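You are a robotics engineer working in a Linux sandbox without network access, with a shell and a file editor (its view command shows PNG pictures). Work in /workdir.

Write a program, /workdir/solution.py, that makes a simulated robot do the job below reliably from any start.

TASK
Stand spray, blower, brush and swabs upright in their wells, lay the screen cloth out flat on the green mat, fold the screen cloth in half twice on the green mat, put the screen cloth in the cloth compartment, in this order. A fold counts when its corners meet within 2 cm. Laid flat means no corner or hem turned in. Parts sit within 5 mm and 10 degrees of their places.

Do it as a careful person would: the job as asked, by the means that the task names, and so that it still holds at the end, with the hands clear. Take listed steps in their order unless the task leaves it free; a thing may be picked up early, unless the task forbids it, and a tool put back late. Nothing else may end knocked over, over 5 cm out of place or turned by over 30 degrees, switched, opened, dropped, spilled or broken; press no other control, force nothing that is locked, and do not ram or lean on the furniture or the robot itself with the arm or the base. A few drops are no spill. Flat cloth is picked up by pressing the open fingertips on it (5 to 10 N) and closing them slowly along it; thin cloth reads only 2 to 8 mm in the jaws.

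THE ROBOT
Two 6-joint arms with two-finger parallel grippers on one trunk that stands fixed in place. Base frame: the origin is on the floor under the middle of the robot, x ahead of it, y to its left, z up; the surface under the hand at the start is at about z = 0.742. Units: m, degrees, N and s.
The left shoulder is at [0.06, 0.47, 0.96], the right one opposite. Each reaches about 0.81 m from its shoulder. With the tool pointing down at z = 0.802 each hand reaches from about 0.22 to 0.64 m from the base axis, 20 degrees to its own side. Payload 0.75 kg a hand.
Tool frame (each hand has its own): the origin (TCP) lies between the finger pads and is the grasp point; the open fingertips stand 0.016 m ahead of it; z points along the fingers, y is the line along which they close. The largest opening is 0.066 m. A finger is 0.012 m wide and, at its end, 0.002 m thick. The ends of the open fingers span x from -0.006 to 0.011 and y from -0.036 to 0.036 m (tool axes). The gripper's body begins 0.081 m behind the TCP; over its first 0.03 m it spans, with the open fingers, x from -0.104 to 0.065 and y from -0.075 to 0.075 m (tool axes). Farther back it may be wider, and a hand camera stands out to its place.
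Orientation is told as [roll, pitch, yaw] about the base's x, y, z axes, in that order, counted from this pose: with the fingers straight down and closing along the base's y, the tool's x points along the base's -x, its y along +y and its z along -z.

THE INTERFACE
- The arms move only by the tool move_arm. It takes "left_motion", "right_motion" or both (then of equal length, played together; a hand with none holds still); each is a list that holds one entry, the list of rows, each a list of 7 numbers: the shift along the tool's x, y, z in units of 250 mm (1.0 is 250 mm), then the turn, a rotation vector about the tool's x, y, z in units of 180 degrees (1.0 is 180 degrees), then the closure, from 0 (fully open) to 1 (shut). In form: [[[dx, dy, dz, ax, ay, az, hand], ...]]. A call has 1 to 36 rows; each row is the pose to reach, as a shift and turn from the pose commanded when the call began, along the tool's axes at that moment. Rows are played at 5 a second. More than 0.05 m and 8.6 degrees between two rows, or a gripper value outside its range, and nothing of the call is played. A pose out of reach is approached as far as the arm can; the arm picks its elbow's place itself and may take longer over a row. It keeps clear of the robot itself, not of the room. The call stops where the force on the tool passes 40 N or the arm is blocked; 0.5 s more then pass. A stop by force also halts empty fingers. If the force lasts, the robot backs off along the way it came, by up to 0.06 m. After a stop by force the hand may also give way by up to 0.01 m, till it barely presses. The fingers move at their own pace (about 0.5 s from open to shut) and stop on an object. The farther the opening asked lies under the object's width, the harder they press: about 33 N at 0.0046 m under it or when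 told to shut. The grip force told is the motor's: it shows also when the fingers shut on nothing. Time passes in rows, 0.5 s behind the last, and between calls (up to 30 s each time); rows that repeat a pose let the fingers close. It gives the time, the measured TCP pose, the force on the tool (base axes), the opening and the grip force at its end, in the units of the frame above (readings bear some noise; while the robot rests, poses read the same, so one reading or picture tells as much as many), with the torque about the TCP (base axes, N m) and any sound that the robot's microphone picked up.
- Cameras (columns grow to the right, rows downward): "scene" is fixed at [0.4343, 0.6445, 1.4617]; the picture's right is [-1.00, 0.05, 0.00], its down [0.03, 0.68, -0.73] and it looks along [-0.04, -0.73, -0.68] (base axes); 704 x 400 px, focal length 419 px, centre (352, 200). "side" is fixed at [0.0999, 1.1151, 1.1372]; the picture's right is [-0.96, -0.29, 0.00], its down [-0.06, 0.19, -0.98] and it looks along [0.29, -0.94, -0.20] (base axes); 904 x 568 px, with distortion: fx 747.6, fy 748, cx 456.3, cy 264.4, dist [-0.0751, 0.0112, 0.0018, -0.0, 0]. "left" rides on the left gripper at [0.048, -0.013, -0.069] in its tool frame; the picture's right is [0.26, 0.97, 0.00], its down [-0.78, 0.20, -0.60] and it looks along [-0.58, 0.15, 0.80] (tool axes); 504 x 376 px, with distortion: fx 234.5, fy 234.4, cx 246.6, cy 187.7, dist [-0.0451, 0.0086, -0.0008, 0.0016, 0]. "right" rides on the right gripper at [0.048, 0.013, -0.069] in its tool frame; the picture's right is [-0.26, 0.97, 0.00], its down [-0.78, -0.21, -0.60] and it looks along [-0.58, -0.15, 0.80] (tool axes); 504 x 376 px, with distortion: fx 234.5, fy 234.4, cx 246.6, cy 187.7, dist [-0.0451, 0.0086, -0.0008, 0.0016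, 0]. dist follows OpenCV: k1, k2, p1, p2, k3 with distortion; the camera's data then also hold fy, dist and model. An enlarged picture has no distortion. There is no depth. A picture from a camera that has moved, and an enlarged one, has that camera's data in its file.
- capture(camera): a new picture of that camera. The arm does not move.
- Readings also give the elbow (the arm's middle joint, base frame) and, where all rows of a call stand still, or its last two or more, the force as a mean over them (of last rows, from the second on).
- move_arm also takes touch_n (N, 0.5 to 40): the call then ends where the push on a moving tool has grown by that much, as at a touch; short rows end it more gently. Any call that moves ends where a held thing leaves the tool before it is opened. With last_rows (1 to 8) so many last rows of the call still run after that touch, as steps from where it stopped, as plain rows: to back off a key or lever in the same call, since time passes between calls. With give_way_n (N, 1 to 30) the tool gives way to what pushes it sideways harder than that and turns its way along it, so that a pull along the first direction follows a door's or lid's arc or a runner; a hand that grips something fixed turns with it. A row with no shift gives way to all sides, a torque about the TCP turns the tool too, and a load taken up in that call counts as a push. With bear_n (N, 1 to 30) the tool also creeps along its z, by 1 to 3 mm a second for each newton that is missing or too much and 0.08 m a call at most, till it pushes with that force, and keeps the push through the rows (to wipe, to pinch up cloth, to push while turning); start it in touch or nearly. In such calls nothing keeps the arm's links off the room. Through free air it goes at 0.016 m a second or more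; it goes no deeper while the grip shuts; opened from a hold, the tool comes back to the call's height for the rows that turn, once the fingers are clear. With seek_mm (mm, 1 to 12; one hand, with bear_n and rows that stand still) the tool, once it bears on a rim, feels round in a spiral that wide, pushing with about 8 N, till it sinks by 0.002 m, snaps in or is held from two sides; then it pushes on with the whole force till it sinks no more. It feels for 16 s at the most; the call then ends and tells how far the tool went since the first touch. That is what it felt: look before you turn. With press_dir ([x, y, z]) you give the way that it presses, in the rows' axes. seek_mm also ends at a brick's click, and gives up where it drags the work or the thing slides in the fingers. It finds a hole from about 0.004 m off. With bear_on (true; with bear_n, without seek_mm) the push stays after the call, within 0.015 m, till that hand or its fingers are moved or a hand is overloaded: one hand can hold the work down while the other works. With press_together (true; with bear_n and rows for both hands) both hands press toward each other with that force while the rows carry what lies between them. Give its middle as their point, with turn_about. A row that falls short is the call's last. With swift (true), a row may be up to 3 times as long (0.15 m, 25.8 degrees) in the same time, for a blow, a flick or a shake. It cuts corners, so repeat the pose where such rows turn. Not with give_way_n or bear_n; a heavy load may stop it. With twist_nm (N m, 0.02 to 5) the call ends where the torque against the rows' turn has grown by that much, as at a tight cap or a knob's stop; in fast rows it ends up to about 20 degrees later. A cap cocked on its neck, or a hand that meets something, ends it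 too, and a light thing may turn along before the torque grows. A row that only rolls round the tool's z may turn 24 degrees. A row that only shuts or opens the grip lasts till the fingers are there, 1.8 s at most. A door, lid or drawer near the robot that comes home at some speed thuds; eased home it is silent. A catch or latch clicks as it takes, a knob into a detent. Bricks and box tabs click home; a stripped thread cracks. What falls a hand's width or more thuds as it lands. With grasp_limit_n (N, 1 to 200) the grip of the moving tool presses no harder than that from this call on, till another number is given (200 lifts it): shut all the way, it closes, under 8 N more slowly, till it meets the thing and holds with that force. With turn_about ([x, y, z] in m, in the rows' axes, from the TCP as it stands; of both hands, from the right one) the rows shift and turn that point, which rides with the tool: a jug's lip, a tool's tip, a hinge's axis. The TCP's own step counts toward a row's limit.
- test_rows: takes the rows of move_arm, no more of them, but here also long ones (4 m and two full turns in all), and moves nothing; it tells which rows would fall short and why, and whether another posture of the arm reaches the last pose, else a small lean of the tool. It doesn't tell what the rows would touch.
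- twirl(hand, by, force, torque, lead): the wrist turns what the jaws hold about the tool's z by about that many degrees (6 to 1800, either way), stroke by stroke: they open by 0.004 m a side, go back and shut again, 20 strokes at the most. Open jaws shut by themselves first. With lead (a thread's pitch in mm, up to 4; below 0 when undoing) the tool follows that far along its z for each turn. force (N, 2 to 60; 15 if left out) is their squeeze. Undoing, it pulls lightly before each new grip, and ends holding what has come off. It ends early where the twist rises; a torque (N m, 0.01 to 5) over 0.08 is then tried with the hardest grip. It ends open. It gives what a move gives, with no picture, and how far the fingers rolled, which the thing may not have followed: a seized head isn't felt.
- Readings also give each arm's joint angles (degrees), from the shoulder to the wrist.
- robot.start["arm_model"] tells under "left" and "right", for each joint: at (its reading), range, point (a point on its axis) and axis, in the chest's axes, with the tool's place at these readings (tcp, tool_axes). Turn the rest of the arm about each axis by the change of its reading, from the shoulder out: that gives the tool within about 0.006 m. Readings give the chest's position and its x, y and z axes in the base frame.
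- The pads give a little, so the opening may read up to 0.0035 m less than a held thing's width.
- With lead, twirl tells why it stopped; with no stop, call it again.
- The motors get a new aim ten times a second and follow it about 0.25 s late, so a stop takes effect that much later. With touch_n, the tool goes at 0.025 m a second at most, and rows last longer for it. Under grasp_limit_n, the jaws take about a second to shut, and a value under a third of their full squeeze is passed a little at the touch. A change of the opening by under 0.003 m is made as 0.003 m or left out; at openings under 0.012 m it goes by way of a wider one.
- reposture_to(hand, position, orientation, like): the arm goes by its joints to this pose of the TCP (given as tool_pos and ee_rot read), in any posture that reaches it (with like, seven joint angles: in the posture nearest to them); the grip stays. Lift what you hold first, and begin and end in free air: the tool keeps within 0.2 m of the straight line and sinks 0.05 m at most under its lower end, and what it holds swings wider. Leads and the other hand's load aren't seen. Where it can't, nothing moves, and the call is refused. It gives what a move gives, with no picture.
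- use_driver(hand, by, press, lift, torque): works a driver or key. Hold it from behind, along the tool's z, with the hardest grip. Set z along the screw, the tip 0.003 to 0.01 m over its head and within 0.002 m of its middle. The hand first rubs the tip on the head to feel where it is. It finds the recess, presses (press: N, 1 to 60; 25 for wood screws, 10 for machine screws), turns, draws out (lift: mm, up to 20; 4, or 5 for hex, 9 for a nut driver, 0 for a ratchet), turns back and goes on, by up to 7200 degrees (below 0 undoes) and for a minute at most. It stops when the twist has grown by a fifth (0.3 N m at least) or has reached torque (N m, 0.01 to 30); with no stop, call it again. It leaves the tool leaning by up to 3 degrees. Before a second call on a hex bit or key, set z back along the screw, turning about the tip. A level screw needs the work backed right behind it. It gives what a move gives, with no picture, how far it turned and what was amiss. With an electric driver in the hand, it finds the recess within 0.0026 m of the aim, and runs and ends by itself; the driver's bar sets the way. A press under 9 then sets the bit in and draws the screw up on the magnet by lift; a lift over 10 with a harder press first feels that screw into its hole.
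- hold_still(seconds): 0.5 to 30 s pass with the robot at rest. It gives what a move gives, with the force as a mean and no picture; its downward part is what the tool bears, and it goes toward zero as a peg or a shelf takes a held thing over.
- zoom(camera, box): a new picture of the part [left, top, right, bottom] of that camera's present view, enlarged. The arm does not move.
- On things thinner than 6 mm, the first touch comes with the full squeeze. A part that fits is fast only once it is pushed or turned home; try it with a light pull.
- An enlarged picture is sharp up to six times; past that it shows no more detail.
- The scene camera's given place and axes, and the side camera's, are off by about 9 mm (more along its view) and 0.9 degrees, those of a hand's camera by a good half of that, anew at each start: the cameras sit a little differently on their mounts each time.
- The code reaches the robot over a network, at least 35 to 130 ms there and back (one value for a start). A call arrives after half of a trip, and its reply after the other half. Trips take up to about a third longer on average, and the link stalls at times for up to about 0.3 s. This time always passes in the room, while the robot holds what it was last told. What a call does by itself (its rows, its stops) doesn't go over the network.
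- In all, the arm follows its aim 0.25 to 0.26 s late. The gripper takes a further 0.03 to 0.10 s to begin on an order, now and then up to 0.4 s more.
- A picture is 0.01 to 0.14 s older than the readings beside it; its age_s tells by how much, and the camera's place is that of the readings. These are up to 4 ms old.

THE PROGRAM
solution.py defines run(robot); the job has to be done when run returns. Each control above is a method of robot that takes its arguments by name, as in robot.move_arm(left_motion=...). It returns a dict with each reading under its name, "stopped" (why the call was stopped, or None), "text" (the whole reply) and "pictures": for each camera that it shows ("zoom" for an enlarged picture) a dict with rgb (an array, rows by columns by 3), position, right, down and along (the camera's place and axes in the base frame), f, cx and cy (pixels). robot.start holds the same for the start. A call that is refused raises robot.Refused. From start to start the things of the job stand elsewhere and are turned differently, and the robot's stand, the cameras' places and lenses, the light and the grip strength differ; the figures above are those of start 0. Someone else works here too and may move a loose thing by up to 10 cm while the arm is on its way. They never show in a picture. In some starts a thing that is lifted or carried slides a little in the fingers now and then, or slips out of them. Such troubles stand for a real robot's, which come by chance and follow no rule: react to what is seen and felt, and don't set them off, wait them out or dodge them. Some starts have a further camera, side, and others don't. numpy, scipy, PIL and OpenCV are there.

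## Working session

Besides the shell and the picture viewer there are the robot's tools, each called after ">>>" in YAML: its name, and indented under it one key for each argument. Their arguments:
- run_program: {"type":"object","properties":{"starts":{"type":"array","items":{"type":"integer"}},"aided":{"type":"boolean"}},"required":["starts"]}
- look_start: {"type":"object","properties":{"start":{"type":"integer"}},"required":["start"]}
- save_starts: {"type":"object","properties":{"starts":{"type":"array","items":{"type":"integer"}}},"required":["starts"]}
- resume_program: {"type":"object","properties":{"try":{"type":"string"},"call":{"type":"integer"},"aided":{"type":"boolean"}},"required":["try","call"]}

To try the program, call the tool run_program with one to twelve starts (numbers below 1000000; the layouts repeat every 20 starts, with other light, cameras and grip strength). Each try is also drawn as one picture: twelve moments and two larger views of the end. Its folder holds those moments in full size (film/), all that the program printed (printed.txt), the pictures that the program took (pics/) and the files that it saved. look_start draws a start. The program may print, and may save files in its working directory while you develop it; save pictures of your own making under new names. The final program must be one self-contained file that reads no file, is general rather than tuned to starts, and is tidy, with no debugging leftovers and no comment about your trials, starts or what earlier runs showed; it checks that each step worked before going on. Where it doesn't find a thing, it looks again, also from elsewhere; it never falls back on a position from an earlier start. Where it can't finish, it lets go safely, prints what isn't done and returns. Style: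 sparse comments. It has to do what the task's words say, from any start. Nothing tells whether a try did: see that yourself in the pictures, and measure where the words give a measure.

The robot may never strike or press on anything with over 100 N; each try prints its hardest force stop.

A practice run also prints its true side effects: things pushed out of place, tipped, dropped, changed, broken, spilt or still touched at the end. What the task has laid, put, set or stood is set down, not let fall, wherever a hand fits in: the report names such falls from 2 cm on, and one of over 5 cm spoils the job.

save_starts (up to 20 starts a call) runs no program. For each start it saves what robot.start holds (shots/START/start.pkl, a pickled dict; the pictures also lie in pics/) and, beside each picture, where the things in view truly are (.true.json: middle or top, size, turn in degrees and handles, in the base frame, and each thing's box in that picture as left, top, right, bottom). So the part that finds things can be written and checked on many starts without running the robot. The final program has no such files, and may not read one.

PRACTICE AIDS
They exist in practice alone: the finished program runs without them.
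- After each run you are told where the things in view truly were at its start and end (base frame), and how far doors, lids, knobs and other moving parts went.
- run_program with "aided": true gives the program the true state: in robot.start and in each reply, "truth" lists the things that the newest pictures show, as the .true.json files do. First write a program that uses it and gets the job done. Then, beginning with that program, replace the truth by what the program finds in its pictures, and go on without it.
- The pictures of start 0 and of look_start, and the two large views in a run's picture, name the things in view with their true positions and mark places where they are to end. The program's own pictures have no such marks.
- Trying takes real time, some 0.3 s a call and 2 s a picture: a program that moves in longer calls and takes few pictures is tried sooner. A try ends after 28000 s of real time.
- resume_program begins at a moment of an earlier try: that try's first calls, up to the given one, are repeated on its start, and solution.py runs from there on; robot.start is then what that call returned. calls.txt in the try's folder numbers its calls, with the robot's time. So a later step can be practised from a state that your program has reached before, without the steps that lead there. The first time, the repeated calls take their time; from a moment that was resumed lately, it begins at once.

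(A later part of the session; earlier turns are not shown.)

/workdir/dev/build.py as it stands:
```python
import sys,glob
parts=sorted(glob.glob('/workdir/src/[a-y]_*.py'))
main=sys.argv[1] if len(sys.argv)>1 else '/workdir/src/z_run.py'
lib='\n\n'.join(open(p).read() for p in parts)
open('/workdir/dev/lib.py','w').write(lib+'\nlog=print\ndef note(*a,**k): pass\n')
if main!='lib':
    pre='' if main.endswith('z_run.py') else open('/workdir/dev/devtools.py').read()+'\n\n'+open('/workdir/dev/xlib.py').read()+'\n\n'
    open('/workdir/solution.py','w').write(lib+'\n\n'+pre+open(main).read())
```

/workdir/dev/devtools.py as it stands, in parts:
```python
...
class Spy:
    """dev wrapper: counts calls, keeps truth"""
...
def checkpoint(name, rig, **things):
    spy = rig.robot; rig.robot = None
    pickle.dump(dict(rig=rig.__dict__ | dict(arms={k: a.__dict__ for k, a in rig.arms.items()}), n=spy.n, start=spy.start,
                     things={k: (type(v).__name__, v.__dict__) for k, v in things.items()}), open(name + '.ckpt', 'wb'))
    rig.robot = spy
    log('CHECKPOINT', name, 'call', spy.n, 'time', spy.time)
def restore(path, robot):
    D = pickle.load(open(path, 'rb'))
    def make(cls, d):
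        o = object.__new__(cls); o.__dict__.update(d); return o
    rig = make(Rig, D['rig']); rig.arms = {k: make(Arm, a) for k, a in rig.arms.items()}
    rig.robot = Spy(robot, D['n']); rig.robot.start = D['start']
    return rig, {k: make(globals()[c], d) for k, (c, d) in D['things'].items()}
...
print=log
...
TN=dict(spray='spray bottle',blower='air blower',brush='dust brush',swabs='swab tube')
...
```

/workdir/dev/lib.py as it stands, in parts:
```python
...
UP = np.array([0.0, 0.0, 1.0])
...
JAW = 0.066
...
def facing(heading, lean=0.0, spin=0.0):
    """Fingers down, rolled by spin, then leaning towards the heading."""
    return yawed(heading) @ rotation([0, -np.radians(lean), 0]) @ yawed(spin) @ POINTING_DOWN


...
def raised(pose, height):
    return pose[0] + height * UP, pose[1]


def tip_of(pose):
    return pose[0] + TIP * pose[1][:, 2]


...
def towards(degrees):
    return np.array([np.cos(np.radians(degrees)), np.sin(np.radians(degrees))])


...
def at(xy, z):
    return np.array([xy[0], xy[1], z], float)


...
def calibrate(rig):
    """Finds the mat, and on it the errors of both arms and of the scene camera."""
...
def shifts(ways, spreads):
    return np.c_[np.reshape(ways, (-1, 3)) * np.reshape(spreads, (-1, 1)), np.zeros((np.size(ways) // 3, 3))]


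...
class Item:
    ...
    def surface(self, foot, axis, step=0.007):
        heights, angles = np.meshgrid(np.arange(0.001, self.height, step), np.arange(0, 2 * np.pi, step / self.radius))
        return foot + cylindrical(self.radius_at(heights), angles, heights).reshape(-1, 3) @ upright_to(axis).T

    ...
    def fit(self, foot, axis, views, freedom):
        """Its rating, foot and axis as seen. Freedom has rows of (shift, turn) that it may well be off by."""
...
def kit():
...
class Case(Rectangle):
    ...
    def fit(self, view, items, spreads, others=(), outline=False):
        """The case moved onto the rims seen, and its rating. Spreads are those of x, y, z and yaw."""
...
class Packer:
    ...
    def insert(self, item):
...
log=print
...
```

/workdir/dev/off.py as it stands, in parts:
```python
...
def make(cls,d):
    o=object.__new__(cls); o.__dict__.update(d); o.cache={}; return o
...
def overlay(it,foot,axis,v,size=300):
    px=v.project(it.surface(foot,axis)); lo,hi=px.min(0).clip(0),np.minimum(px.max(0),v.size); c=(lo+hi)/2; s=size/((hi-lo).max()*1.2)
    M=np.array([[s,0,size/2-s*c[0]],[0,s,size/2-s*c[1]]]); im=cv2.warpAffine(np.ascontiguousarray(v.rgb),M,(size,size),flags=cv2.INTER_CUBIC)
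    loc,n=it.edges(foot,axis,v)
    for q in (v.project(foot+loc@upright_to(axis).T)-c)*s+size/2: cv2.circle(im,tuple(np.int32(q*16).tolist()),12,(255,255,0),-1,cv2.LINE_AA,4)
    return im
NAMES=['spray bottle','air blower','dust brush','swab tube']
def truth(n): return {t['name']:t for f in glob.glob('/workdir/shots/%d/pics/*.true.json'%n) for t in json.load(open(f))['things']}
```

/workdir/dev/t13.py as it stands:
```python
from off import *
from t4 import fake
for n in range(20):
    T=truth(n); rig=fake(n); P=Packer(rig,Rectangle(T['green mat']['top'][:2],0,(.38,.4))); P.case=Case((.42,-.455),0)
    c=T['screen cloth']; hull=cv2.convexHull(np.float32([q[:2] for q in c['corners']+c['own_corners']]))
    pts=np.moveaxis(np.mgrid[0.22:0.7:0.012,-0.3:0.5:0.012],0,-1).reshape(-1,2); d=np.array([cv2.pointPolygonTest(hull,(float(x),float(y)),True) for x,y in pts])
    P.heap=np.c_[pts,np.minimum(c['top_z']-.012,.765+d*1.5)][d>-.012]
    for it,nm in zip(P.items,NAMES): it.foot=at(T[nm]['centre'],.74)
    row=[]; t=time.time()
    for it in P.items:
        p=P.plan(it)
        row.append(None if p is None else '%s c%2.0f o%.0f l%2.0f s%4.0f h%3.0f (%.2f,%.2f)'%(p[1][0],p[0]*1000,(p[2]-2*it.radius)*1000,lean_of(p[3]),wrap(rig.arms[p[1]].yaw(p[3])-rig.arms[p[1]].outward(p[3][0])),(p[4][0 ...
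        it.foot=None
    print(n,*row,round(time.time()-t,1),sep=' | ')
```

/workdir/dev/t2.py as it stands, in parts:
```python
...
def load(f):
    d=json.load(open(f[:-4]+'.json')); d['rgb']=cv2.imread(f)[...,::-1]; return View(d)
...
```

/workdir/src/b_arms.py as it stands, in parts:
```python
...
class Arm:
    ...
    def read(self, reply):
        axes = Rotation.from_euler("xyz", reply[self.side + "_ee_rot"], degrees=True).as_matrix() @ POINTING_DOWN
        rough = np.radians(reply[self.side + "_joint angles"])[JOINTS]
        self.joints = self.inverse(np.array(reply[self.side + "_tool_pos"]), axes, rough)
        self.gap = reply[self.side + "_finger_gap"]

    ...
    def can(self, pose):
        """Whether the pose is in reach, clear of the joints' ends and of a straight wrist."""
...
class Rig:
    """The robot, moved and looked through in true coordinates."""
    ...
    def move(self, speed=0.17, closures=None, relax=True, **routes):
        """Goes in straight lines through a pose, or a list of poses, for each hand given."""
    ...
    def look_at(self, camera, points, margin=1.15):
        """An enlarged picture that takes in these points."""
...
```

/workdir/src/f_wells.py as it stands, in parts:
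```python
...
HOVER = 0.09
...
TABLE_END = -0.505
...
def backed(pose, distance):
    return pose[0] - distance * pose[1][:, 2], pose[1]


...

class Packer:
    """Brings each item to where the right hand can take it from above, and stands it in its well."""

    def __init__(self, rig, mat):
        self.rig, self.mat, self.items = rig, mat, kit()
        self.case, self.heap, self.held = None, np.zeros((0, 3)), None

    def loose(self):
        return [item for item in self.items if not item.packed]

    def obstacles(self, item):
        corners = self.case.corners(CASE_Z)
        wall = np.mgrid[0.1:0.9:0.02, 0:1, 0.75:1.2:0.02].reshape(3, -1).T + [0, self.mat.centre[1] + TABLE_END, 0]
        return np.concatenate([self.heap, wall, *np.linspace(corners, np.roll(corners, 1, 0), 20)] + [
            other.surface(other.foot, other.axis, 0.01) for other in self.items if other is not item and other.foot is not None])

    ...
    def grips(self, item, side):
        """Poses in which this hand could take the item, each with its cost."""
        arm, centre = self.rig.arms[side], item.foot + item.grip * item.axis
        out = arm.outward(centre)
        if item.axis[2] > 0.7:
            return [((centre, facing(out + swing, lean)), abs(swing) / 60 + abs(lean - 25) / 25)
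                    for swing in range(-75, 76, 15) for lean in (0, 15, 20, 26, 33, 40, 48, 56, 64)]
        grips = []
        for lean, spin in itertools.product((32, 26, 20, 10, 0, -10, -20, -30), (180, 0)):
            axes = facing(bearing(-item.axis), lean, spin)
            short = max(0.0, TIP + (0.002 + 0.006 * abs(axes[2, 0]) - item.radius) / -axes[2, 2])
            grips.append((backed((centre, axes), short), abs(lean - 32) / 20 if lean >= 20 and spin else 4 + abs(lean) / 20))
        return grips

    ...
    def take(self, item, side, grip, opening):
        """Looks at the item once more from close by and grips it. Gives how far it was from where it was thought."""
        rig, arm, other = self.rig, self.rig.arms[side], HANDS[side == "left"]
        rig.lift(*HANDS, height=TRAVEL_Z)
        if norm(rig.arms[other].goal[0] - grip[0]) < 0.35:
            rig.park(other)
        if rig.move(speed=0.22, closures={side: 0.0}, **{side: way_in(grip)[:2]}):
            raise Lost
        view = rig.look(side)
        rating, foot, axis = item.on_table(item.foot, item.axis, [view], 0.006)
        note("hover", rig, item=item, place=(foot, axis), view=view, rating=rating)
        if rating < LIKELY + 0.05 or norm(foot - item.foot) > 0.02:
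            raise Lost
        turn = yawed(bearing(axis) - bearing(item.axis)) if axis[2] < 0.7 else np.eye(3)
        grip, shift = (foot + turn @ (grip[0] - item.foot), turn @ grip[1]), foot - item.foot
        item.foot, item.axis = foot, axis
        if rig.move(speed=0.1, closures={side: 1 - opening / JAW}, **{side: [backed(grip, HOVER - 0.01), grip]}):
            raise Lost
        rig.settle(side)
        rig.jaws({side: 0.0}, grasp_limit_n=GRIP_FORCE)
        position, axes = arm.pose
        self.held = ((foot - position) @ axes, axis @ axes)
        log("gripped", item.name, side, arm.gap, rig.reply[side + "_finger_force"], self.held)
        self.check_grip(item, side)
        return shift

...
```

View /workdir/tmp/m1.png

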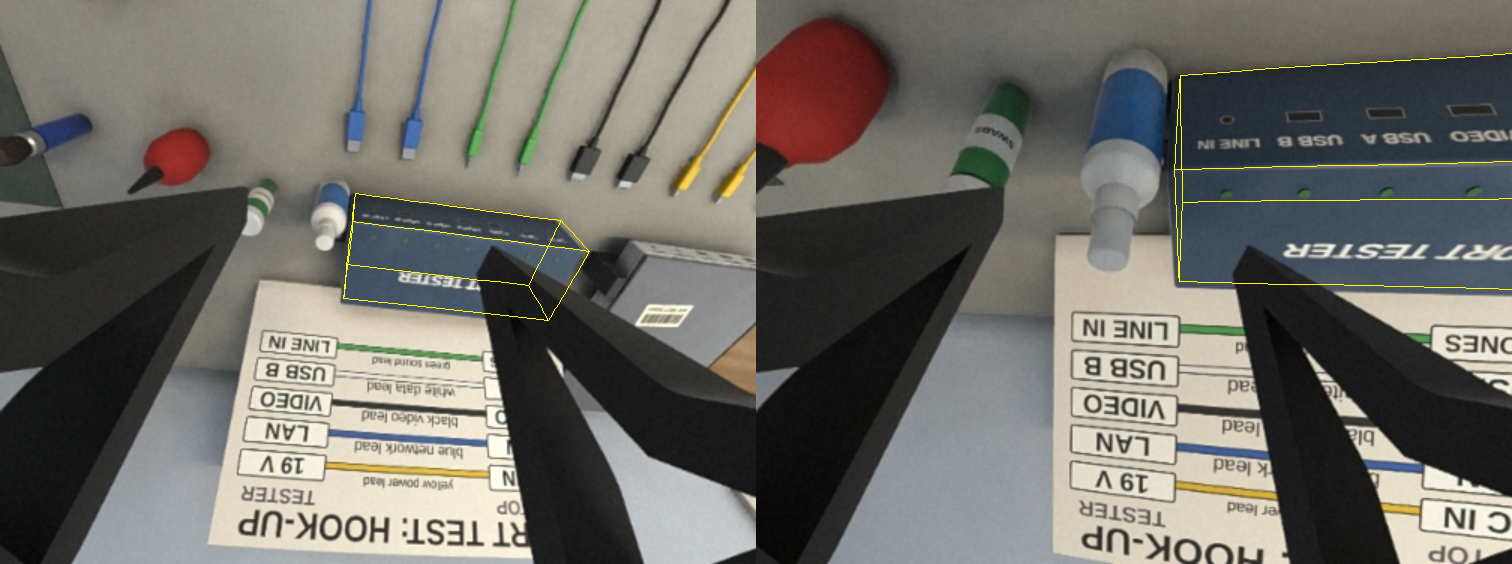

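```bash
cd /workdir && python3 - <<'EOF'
import re
p='src/f_wells.py'; s=open(p).read()
s=s.replace('''class Packer:
''','''def fixtures(mat):
    """Points on the wall, the tester box and its leaning sign, which stand fixed around the mat."""
    wall = np.mgrid[-0.36:0.44:0.02, TABLE_END:TABLE_END:1j, 0.75:1.2:0.02].reshape(3, -1).T
    tester = np.mgrid[0.127:0.235:12j, 0.545:0.8:30j, 0.77:0.81:5j].reshape(3, -1).T
    sign = np.linspace((0.235, 0, 0.77), (0.395, 0, 1.0), 20)[:, None] + np.outer(np.arange(0.44, 0.8, 0.015), (0, 1, 0))
    return np.r_[wall, tester, sign.reshape(-1, 3)] + at(mat.centre, 0)


class Packer:
''')
s=s.replace('''        self.case, self.heap, self.held = None, np.zeros((0, 3)), None
''','''        self.case, self.heap, self.held, self.fixed = None, np.zeros((0, 3)), None, fixtures(mat)
''')
s=s.replace('''        wall = np.mgrid[0.1:0.9:0.02, 0:1, 0.75:1.2:0.02].reshape(3, -1).T + [0, self.mat.centre[1] + TABLE_END, 0]
        return np.concatenate([self.heap, wall, *np''','''        return np.concatenate([self.heap, self.fixed, *np''')
s=s.replace('''        if rig.move(speed=0.1, closures={side: 1 - opening / JAW}, **{side: [backed(grip, HOVER - 0.01), grip]}):
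            raise Lost
''','''        if rig.move(speed=0.07, closures={side: 1 - opening / JAW}, **{side: [backed(grip, HOVER - 0.01), grip]}):
            self.fixed = np.r_[self.fixed, tip_of(arm.pose) + np.outer((-0.5, 0.5), opening * grip[1][:, 1])]
            rig.move(**{side: backed(arm.goal, 0.04)})
            raise Lost
''')
s=s.replace("for swing in range(-75, 76, 15) for lean in (0, 15","for swing in range(-90, 91, 15) for lean in (0, 15")
open(p,'w').write(s)
EOF
python3 dev/build.py lib; cd dev; python3 t13.py; cd ..; grep -h "brush" runs/035_start24/log.txt | grep -v "^find" | cut -c1-210 | head -24; ls runs/035_start24/*brush*
```

```text
0 | l c 4 o20 l33 s   0 h145 (0.42,-0.06) | l c25 o20 l26 s   0 h145 (0.42,-0.06) | l c17 o20 l26 s -30 h 40 (0.42,-0.06) | l c20 o20 l20 s   0 h 70 (0.42,-0.06) | 4.9
1 | l c45 o20 l20 s   0 h100 (0.38,-0.07) | l c-0 o20 l26 s  30 h 70 (0.42,-0.07) | l c13 o20 l20 s  30 h 70 (0.42,-0.07) | l c49 o20 l26 s   0 h 15 (0.42,-0.07) | 1.4
2 | l c33 o20 l26 s   0 h145 (0.42,-0.06) | l c21 o20 l20 s -60 h 70 (0.42,-0.06) | l c17 o20 l26 s  60 h 70 (0.42,-0.06) | l c30 o20 l20 s   0 h 70 (0.42,-0.06) | 1.3
3 | l c11 o20 l 0 s  90 h100 (0.34,-0.02) | l c19 o20 l26 s  15 h145 (0.42,-0.06) | l c31 o20 l26 s   0 h 40 (0.42,-0.06) | l c31 o20 l26 s   0 h 40 (0.42,-0.06) | 2.1
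4 | l c24 o20 l26 s   0 h 15 (0.42,-0.06) | l c36 o20 l33 s   0 h100 (0.42,-0.10) | l c38 o20 l26 s   0 h 15 (0.42,-0.06) | l c16 o20 l26 s  60 h 15 (0.42,-0.06) | 1.2
5 | l c19 o20 l26 s -15 h100 (0.42,-0.06) | l c50 o20 l26 s -45 h 70 (0.42,-0.06) | l c21 o20 l26 s   0 h 70 (0.42,-0.06) | l c50 o20 l26 s   0 h 40 (0.42,-0.06) | 1.0
6 | l c23 o20 l26 s   0 h100 (0.42,-0.06) | l c32 o20 l33 s -15 h 70 (0.42,-0.06) | l c 8 o20 l15 s -30 h 40 (0.38,-0.06) | l c15 o20 l26 s  60 h 70 (0.42,-0.06) | 1.0
7 | l c46 o20 l15 s   0 h 70 (0.38,-0.06) | l c50 o20 l26 s   0 h 15 (0.42,-0.06) | l c16 o20 l33 s   0 h 15 (0.42,-0.06) | l c50 o20 l26 s   0 h 15 (0.42,-0.06) | 0.8
8 | l c20 o20 l26 s   0 h100 (0.42,-0.06) | l c50 o20 l15 s   0 h 70 (0.38,-0.06) | l c16 o20 l40 s -75 h 40 (0.42,-0.06) | l c26 o20 l26 s   0 h 15 (0.42,-0.06) | 1.2
9 | l c40 o20 l20 s   0 h 70 (0.42,-0.06) | l c17 o20 l20 s -15 h145 (0.38,-0.06) | l c21 o20 l26 s   0 h 15 (0.42,-0.06) | l c50 o20 l26 s   0 h 15 (0.42,-0.06) | 1.2
10 | l c30 o20 l26 s   0 h145 (0.42,-0.06) | l c19 o20 l 0 s   0 h 70 (0.34,-0.02) | l c50 o20 l26 s   0 h 15 (0.42,-0.06) | l c29 o20 l20 s   0 h 70 (0.42,-0.06) | 1.0
11 | l c16 o20 l20 s  15 h 70 (0.42,-0.06) | l c35 o20 l40 s   0 h 40 (0.42,-0.10) | l c17 o20 l26 s  30 h 70 (0.42,-0.06) | l c17 o20 l26 s  30 h 15 (0.42,-0.06) | 0.8
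12 | l c16 o20 l48 s -45 h100 (0.42,-0.10) | l c21 o20 l26 s -15 h145 (0.42,-0.06) | l c50 o20 l26 s   0 h 15 (0.42,-0.06) | l c50 o20 l15 s   0 h 70 (0.38,-0.06) | 1.3
13 | l c17 o20 l26 s   0 h145 (0.42,-0.06) | l c50 o20 l26 s   0 h145 (0.38,-0.10) | l c41 o20 l26 s   0 h 70 (0.42,-0.06) | l c50 o20 l26 s -45 h 70 (0.42,-0.06) | 1.5
14 | l c34 o20 l33 s   0 h 40 (0.42,-0.06) | l c39 o20 l15 s   0 h100 (0.38,-0.06) | l c25 o20 l 0 s   0 h 40 (0.34,-0.02) | l c18 o20 l20 s   0 h 40 (0.42,-0.06) | 0.9
15 | l c30 o20 l20 s   0 h 70 (0.42,-0.06) | l c 9 o20 l26 s  60 h145 (0.42,-0.06) | l c31 o20 l26 s   0 h 70 (0.42,-0.06) | l c41 o20 l20 s   0 h 70 (0.42,-0.06) | 1.6
16 | l c12 o20 l40 s   0 h 70 (0.42,-0.06) | l c22 o20 l26 s -60 h100 (0.42,-0.06) | l c14 o20 l 0 s  15 h 70 (0.34,-0.02) | l c13 o20 l26 s  60 h 70 (0.42,-0.06) | 0.7
17 | l c12 o20 l40 s  60 h 40 (0.42,-0.06) | l c42 o20 l26 s   0 h145 (0.42,-0.06) | l c18 o20 l20 s   0 h 40 (0.42,-0.06) | l c18 o20 l26 s  60 h 70 (0.42,-0.06) | 2.0
18 | l c12 o20 l33 s  15 h145 (0.42,-0.06) | l c19 o20 l20 s   0 h 15 (0.42,-0.06) | l c41 o20 l26 s   0 h 15 (0.42,-0.06) | l c50 o20 l20 s   0 h 40 (0.42,-0.06) | 2.3
19 | l c17 o20 l26 s -30 h 70 (0.42,-0.06) | l c22 o20 l26 s   0 h 70 (0.42,-0.06) | l c18 o20 l20 s   0 h 70 (0.42,-0.06) | l c16 o20 l26 s  15 h 15 (0.42,-0.06) | 1.3
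plan brush (np.float64(0.049031739840270816), 'left', np.float64(0.042800000000000005)) [0.564 0.132 0.796] 25.999999999999996 [array([0.564, 0.132, 0.811]), array([ 0.419, -0.057,  0.813]), array([ 0.419, -0.0
n21_hover brush c 156 t 252.6 w 231 foot [567.7 130.2 736.7] axis [0. 0.] r 0.83  true [0.565, 0.129, 0.795] 0 gap [0.0656, 0.0582]
gripped brush left 0.0205 19.2 (array([ 0.025, -0.001,  0.051]), array([-0.44 ,  0.002, -0.898]))
n22_held brush c 160 t 260.4 w 237 foot [417.2 -54.1 751.8] axis [ 0.048 -0.039] r 0.78  true [0.417, -0.056, 0.81] 0 gap [0.0205, 0.0582]
n23_stood brush c 166 t 269.2 w 244 foot [418.5 -55.7 744.6] axis [-0.008  0.01 ] r None  true [0.415, -0.056, 0.803] 1 gap [0.0205, 0.0582]
n24_hover brush c 172 t 282.4 w 251 foot [415.8 -53.  739.1] axis [-0.008  0.01 ] r 0.82  true [0.416, -0.056, 0.797] 0 gap [0.0384, 0.0659]
gripped brush right 0.0205 18.6 (array([0.001, 0.001, 0.058]), array([-0.011,  0.001, -1.   ]))
n25_held brush c 180 t 293.5 w 258 foot [413.5 -54.8 759. ] axis [0.012 0.01 ] r 0.77  true [0.416, -0.057, 0.815] 2 gap [0.0384, 0.0205]
n26_held brush c 183 t 300.2 w 264 foot [ 475.8 -470.1  786.5] axis [-0.001 -0.059] r 0.78  true [0.475, -0.478, 0.842] 1 gap [0.0384, 0.0205]
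n27_well brush c 183 t 300.2 w 264 foot [ 475.8 -470.1  786.5] axis [-0.001 -0.059] r [0.88 0.81]  true [0.475, -0.478, 0.842] 1 gap [0.0384, 0.0205]
n28_held brush c 185 t 302.3 w 267 foot [ 520.8 -484.1  786.2] axis [-0.008 -0.029] r 0.78  true [0.519, -0.491, 0.842] 3 gap [0.0384, 0.0205]
n29_in brush c 191 t 309.7 w 274 foot [ 521.8 -487.   767. ] axis [-0.001  0.004] r None off well [ 1.   0.2 -2.3] true [0.52, -0.492, 0.823] 5 gap [0.0384, 0.0205]
n30_held brush c 195 t 313.7 w 278 foot [ 476.  -476.2  783.9] axis [-0.011  0.018] r 0.79  true [0.474, -0.48, 0.84] 5 gap [0.0384, 0.0205]
n31_well brush c 195 t 313.7 w 278 foot [ 476.  -476.2  783.9] axis [-0.011  0.018] r [0.9  0.81]  true [0.474, -0.48, 0.84] 5 gap [0.0384, 0.0205]
n32_held brush c 197 t 315.8 w 280 foot [ 520.6 -485.7  787. ] axis [-0.005 -0.012] r 0.78  true [0.519, -0.492, 0.842] 4 gap [0.0384, 0.0205]
n33_in brush c 203 t 323.2 w 286 foot [ 519.9 -486.6  767.9] axis [ 0.004 -0.001] r None off well [-1.   0.5 -1.5] true [0.518, -0.491, 0.823] 5 gap [0.0384, 0.0205]
n34_held brush c 207 t 327.2 w 290 foot [ 475.3 -475.7  783. ] axis [-0.006  0.005] r 0.77  true [0.473, -0.481, 0.838] 4 gap [0.0384, 0.0205]
n35_well brush c 207 t 327.2 w 291 foot [ 475.3 -475.7  783. ] axis [-0.006  0.005] r [0.9  0.81]  true [0.473, -0.481, 0.838] 4 gap [0.0384, 0.0205]
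n36_held brush c 209 t 329.4 w 293 foot [ 519.3 -485.3  787.3] axis [ 0.004 -0.01 ] r 0.76  true [0.518, -0.491, 0.843] 4 gap [0.0384, 0.0205]
n37_in brush c 215 t 336.7 w 300 foot [ 521.6 -486.4  767.8] axis [-0.    -0.002] r None off well [ 0.8  0.6 -1.6] true [0.52, -0.491, 0.823] 4 gap [0.0384, 0.0205]
n38_in brush c 216 t 347.5 w 310 foot [ 520.3 -497.2  766.5] axis [-0.011 -0.007] r None off well [ -0.6 -10.1  -2.8] true [0.518, -0.502, 0.823] 1 gap [0.0384, 0.0205]
n39_held brush c 220 t 351.6 w 315 foot [ 475.4 -473.3  786. ] axis [-0.024 -0.039] r 0.75  true [0.473, -0.48, 0.841] 1 gap [0.0384, 0.0205]
n40_well brush c 220 t 351.6 w 315 foot [ 475.4 -473.3  786. ] axis [-0.024 -0.039] r [0.9  0.81]  true [0.473, -0.48, 0.841] 1 gap [0.0384, 0.0205]
n41_held brush c 222 t 353.7 w 317 foot [ 519.2 -487.2  783.4] axis [0.003 0.009] r 0.76  true [0.518, -0.491, 0.839] 4 gap [0.0384, 0.0205]
runs/035_start24/n21_hover_brush.png
runs/035_start24/n22_held_brush.png
runs/035_start24/n24_hover_brush.png
runs/035_start24/n25_held_brush.png
runs/035_start24/n26_held_brush.png
runs/035_start24/n27_well_brush.png
runs/035_start24/n28_held_brush.png
runs/035_start24/n30_held_brush.png
runs/035_start24/n31_well_brush.png
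runs/035_start24/n32_held_brush.png
runs/035_start24/n34_held_brush.png
runs/035_start24/n35_well_brush.png
runs/035_start24/n36_held_brush.png
runs/035_start24/n39_held_brush.png
runs/035_start24/n40_well_brush.png
runs/035_start24/n41_held_brush.png
runs/035_start24/n43_held_brush.png
runs/035_start24/n44_well_brush.png
runs/035_start24/n45_held_brush.png
runs/035_start24/n47_held_brush.png
runs/035_start24/n48_well_brush.png
runs/035_start24/n49_held_brush.png
runs/035_start24/n53_seated_brush.png
```

```bash
cd /workdir && python3 - <<'EOF'
import cv2,numpy as np
ims=[]
for f in ('n24_hover','n25_held','n26_held','n28_held','n32_held','n53_seated'):
    im=cv2.imread('runs/035_start24/%s_brush.png'%f); m=(im[...,0]<30)&(im[...,1]>230)&(im[...,2]>230); ys,xs=np.nonzero(m)
    c=np.array([(xs.min()+xs.max())/2,(ys.min()+ys.max())/2]); s=440/(1.15*max(np.ptp(xs),np.ptp(ys)))
    o=cv2.warpAffine(im,np.array([[s,0,150-s*c[0]],[0,s,220-s*c[1]]]),(300,440),flags=cv2.INTER_CUBIC); o=(255*(o/255.)**.7).astype(np.uint8); cv2.putText(o,f,(3,15),0,.5,(255,255,255)); ims.append(o)
cv2.imwrite('tmp/m1.png',np.hstack(ims))
EOF
```

```text
(no output)
```

View /workdir/tmp/m1.png

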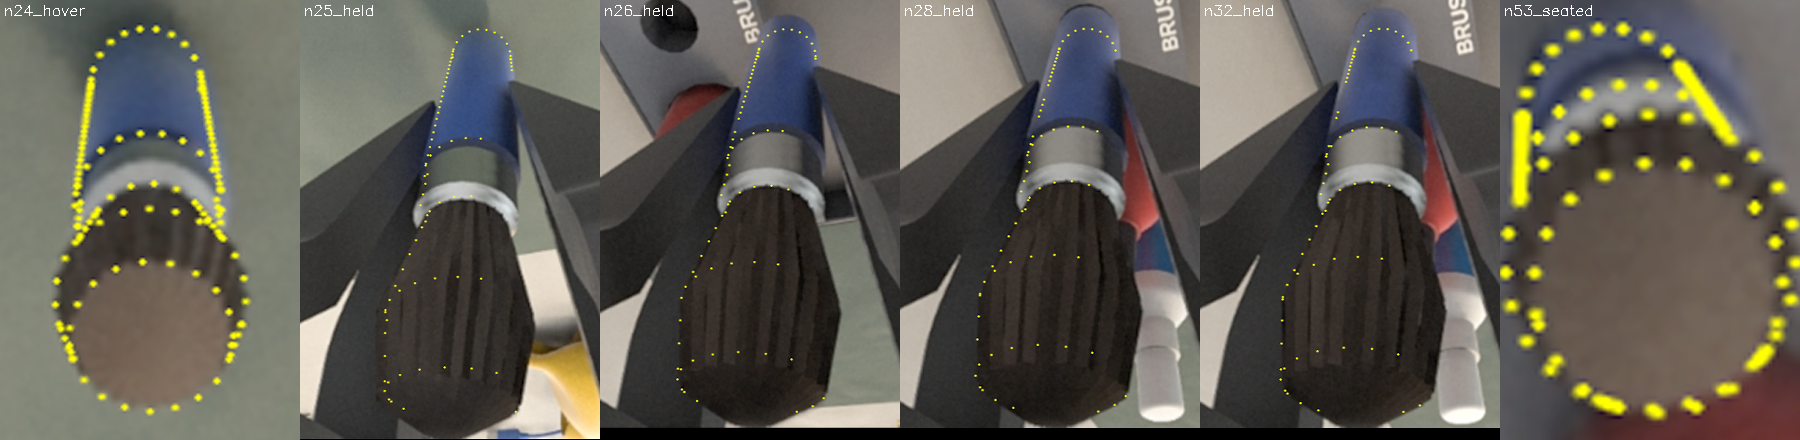

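```bash
cd /workdir && cat > dev/x17.py <<'EOF'
def run(robot):
  try:
    rig=Rig(Spy(robot)); mat,_=calibrate(rig); checkpoint('cal',rig,mat=mat)
    a=rig.arms['left']; out=[]
    for it in kit():
        c=np.array(rig.robot.truth[TN[it.name]]['centre'])
        n=0
        for head,el in itertools.product((0,90,-90,45,-45),(30,38)):
            axes=facing(head,-12); eye=c+.27*at(towards(head)*np.cos(np.radians(el)),np.sin(np.radians(el)))+[0,0,.0]
            pose=(eye-axes@a.mount[0],axes)
            if a.can(pose) and pose[0][2]>.86 and pose[0][0]<.66 and n<2 and el==38:
                rig.move(speed=.22,closures={'left':0.},left=[raised(a.goal,max(0,.96-a.goal[0][2])),raised(pose,.06),pose])
                v=rig.look_at('left',it.surface(at(c,.74),UP),1.1); out.append((it.name,c,v.__dict__)); n+=1
    pickle.dump(out,open('side.pkl','wb'))
  except Exception: log(traceback.format_exc())
EOF
python3 dev/build.py dev/x17.py; python3 -c "
import sys; sys.path.insert(0,'dev')
from off import *
for n in range(20): print(n,[truth(n)[k]['centre'][:2] for k in NAMES])" | head -20 | cut -c1-100 | sed -n '6,12p'
```

```text
5 [[0.608, 0.289], [0.385, 0.338], [0.471, 0.133], [0.618, 0.217]]
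6 [[0.511, 0.249], [0.671, 0.176], [0.542, 0.131], [0.482, 0.164]]
7 [[0.421, 0.344], [0.539, 0.226], [0.641, 0.108], [0.662, 0.193]]
8 [[0.529, 0.25], [0.437, 0.358], [0.542, 0.117], [0.477, 0.109]]
9 [[0.465, 0.302], [0.516, 0.177], [0.505, 0.112], [0.601, 0.192]]
10 [[0.547, 0.281], [0.525, 0.164], [0.634, 0.127], [0.465, 0.199]]
11 [[0.43, 0.215], [0.679, 0.13], [0.469, 0.129], [0.676, 0.291]]
```

>>> run_program:
  starts: [5]
  aided: true

```text
start 5: the program ran to its end; ended at 101 s after 59 calls; force stops 0; side effects: none; picture: runs/036_start5/film.png
truly, at the start (base frame, m): spray bottle middle [0.608, 0.289, 0.799], turned -21.0 degrees; air blower middle [0.385, 0.338, 0.802], turned -163.0 degrees; dust brush middle [0.471, 0.133, 0.795], turned -77.0 degrees; swab tube middle [0.618, 0.217, 0.784], turned -69.0 degrees; screen cloth middle [0.353, 0.117, 0.76], its own corners [[0.288, 0.214, 0.741], [0.345, 0.133, 0.741], [0.463, 0.035, 0.743], [0.346, 0.149, 0.782]], 20% lying open; green mat top [0.46, -0.12, 0.742], turned 90.0 degrees; cloth compartment top [0.386, -0.455, 0.744], turned -90.0 degrees; network plug middle [0.512, 0.421, 0.747], turned -90.0 degrees; network lead middle [0.376, 0.45, 0.743]; network plug middle [0.512, 0.479, 0.747], turned -90.0 degrees; sound plug middle [0.513, 0.546, 0.745], turned -90.0 degrees; sound lead middle [0.376, 0.575, 0.743]
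truly, at the end (base frame, m): spray bottle middle [0.608, 0.289, 0.799], turned -21.0 degrees; air blower middle [0.385, 0.338, 0.802], turned -163.0 degrees; dust brush middle [0.471, 0.133, 0.795], turned -77.0 degrees; swab tube middle [0.618, 0.217, 0.784], turned -69.0 degrees; screen cloth middle [0.353, 0.117, 0.76], its own corners [[0.288, 0.214, 0.741], [0.345, 0.133, 0.741], [0.463, 0.035, 0.743], [0.346, 0.149, 0.782]], 20% lying open; green mat top [0.46, -0.12, 0.742], turned 90.0 degrees; cloth compartment top [0.386, -0.455, 0.744], turned -90.0 degrees; network plug middle [0.512, 0.479, 0.747], turned -90.0 degrees; network plug middle [0.512, 0.421, 0.747], turned -90.0 degrees; sound plug middle [0.513, 0.546, 0.745], turned -90.0 degrees; sound plug middle [0.513, 0.604, 0.745], turned -90.0 degrees; hookup chart middle [0.819, 0.525, 0.873], turned -90.0 degrees; network lead middle [0.376, 0.45, 0.743]; sound lead middle [0.376, 0.575, 0.743]; kit case middle [0.42, -0.455, 0.754], turned -90.0 degrees
```

```bash
cd /workdir && cat > dev/t17.py <<'EOF'
from off import *
D=pickle.load(open('/workdir/runs/036_start5/side.pkl','rb')); K={i.name:i for i in kit()}; ims=[]; seen={}
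for name,c,d in D:
    v=make(View,d); it=K[name]
    r,foot,axis=it.fit(at(c,.74),UP,[v],shifts(np.eye(3),(.004,.004,.0003)))
    print(name,round(r,2),foot-at(c,.74),v.position)
    if name in seen and name!='brush': continue
    seen[name]=1
    im=overlay(it,foot,axis,v,760); im=(255*(im/255.)**.7).astype(np.uint8); ims.append(im[:,200:560])
cv2.imwrite('/workdir/tmp/m1.png',np.hstack(ims)[...,::-1])
EOF
cd dev && python3 t17.py
```

```text
spray 0.0 [0. 0. 0.] [0.6049 0.5027 0.9573]
blower 0.0 [0. 0. 0.] [0.3802 0.5513 0.9609]
blower 0.0 [0. 0. 0.] [0.3879 0.1238 0.9605]
brush 0.0 [0. 0. 0.] [0.4698 0.3472 0.9565]
swabs 0.0 [0. 0. 0.] [0.6163 0.4313 0.9432]
```

View /workdir/tmp/m1.png

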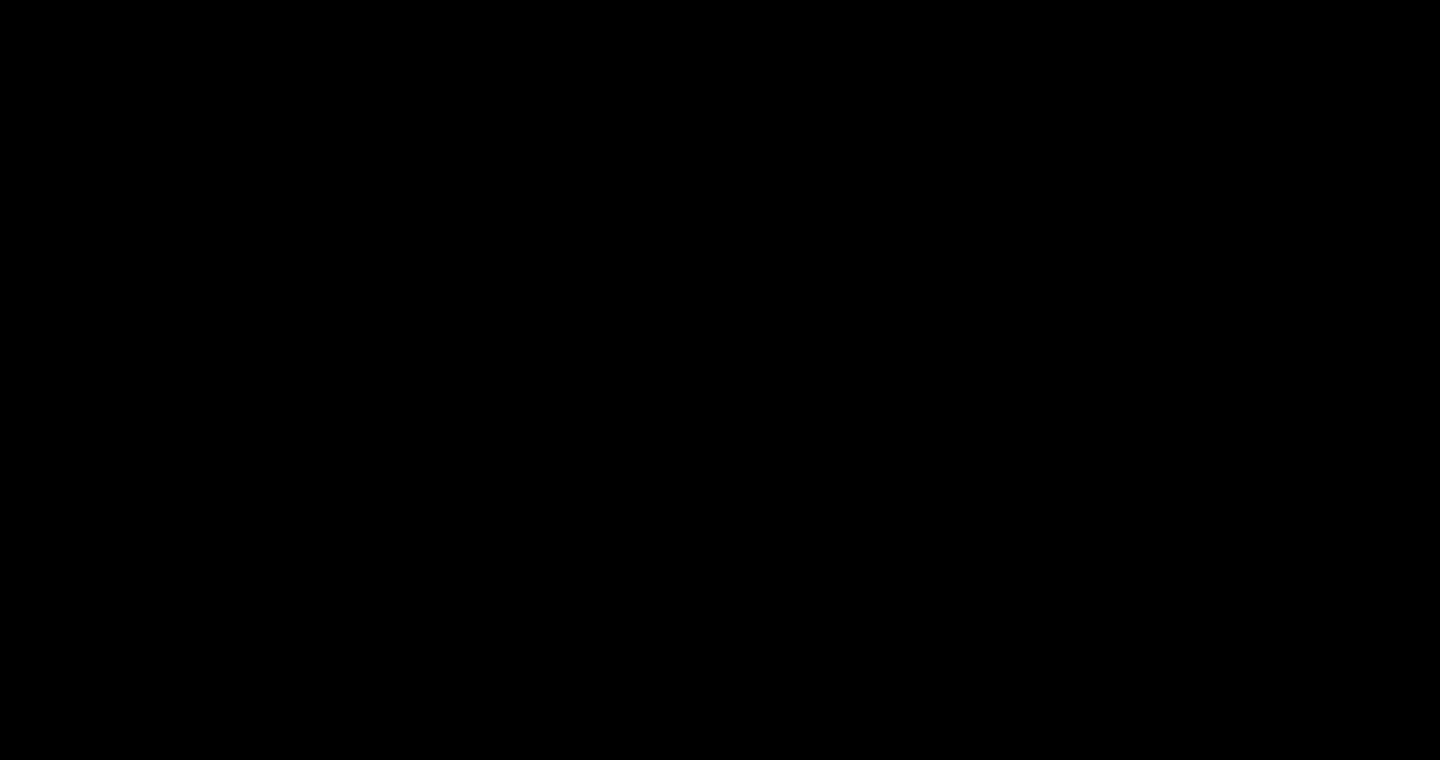

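```bash
cd /workdir && python3 - <<'EOF'
p='dev/x17.py'; s=open(p).read()
s=s.replace("rig=Rig(Spy(robot)); mat,_=calibrate(rig); checkpoint('cal',rig,mat=mat)","rig,T=restore('/workdir/runs/036_start5/cal.ckpt',robot)")
s=s.replace("(0,90,-90,45,-45),(30,38)","(0,-90,-45,45),(30,38)").replace("facing(head,-12); eye=c+.27*at(towards(head)*","facing(head,16); eye=c+.27*at(-towards(head)*")
open(p,'w').write(s)
EOF
python3 dev/build.py dev/x17.py; grep CHECK runs/036_start5/log.txt
```

```text
CHECKPOINT cal call 49 time 68.7
```

>>> resume_program:
  try: "036_start5"
  call: 49
  aided: true

```text
start 5: the program ran to its end; ended at 113 s after 16 calls; force stops 0; side effects: none; picture: runs/037_start5/film.png
truly, at the start (base frame, m): spray bottle middle [0.608, 0.289, 0.799], turned -21.0 degrees; air blower middle [0.385, 0.338, 0.802], turned -163.0 degrees; dust brush middle [0.471, 0.133, 0.795], turned -77.0 degrees; swab tube middle [0.618, 0.217, 0.784], turned -69.0 degrees; screen cloth middle [0.353, 0.117, 0.76], its own corners [[0.288, 0.214, 0.741], [0.345, 0.133, 0.741], [0.463, 0.035, 0.743], [0.346, 0.149, 0.782]], 20% lying open; green mat top [0.46, -0.12, 0.742], turned 90.0 degrees; cloth compartment top [0.386, -0.455, 0.744], turned -90.0 degrees; network plug middle [0.512, 0.421, 0.747], turned -90.0 degrees; network lead middle [0.376, 0.45, 0.743]; network plug middle [0.512, 0.479, 0.747], turned -90.0 degrees; sound plug middle [0.513, 0.546, 0.745], turned -90.0 degrees; sound lead middle [0.376, 0.575, 0.743]
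truly, at the end (base frame, m): spray bottle middle [0.608, 0.289, 0.799], turned -21.0 degrees; air blower middle [0.385, 0.338, 0.802], turned -163.0 degrees; dust brush middle [0.471, 0.133, 0.795], turned -77.0 degrees; swab tube middle [0.618, 0.217, 0.784], turned -69.0 degrees; screen cloth middle [0.353, 0.117, 0.76], its own corners [[0.288, 0.214, 0.741], [0.345, 0.133, 0.741], [0.463, 0.035, 0.743], [0.346, 0.149, 0.782]], 20% lying open; green mat top [0.46, -0.12, 0.742], turned 90.0 degrees; cloth compartment top [0.386, -0.455, 0.744], turned -90.0 degrees; network plug middle [0.512, 0.421, 0.747], turned -90.0 degrees; network plug middle [0.512, 0.479, 0.747], turned -90.0 degrees; hookup chart middle [0.819, 0.525, 0.873], turned -90.0 degrees; sound plug middle [0.513, 0.546, 0.745], turned -90.0 degrees; sound plug middle [0.513, 0.604, 0.745], turned -90.0 degrees; kit case middle [0.42, -0.455, 0.754], turned -90.0 degrees; network lead middle [0.376, 0.45, 0.743]; video plug middle [0.511, 0.671, 0.746], turned -90.0 degrees; sound lead middle [0.376, 0.575, 0.743]
```

```bash
cd /workdir/dev && sed -i 's#036_start5/side#037_start5/side#' t17.py && ls ../runs | tail -2 && python3 t17.py
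```

```text
036_start5
037_start5
spray 0.86 [0.0005 0.0018 0.0002] [0.4021 0.2908 0.9605]
spray 0.88 [0.0003 0.0021 0.0002] [0.6109 0.4957 0.9675]
blower 1.06 [-0.0001  0.0002  0.0001] [0.1797 0.3392 0.9622]
blower 1.05 [0.0004 0.0012 0.0001] [0.3854 0.5451 0.9628]
brush 0.97 [0.0013 0.0007 0.    ] [0.2642 0.1356 0.9558]
brush 0.9 [0.0008 0.0004 0.0002] [0.4753 0.3402 0.955 ]
swabs 0.85 [0.001  0.0016 0.0006] [0.4113 0.2185 0.9458]
swabs 0.47 [ 0.0004  0.0011 -0.0009] [0.6212 0.4248 0.9499]
```

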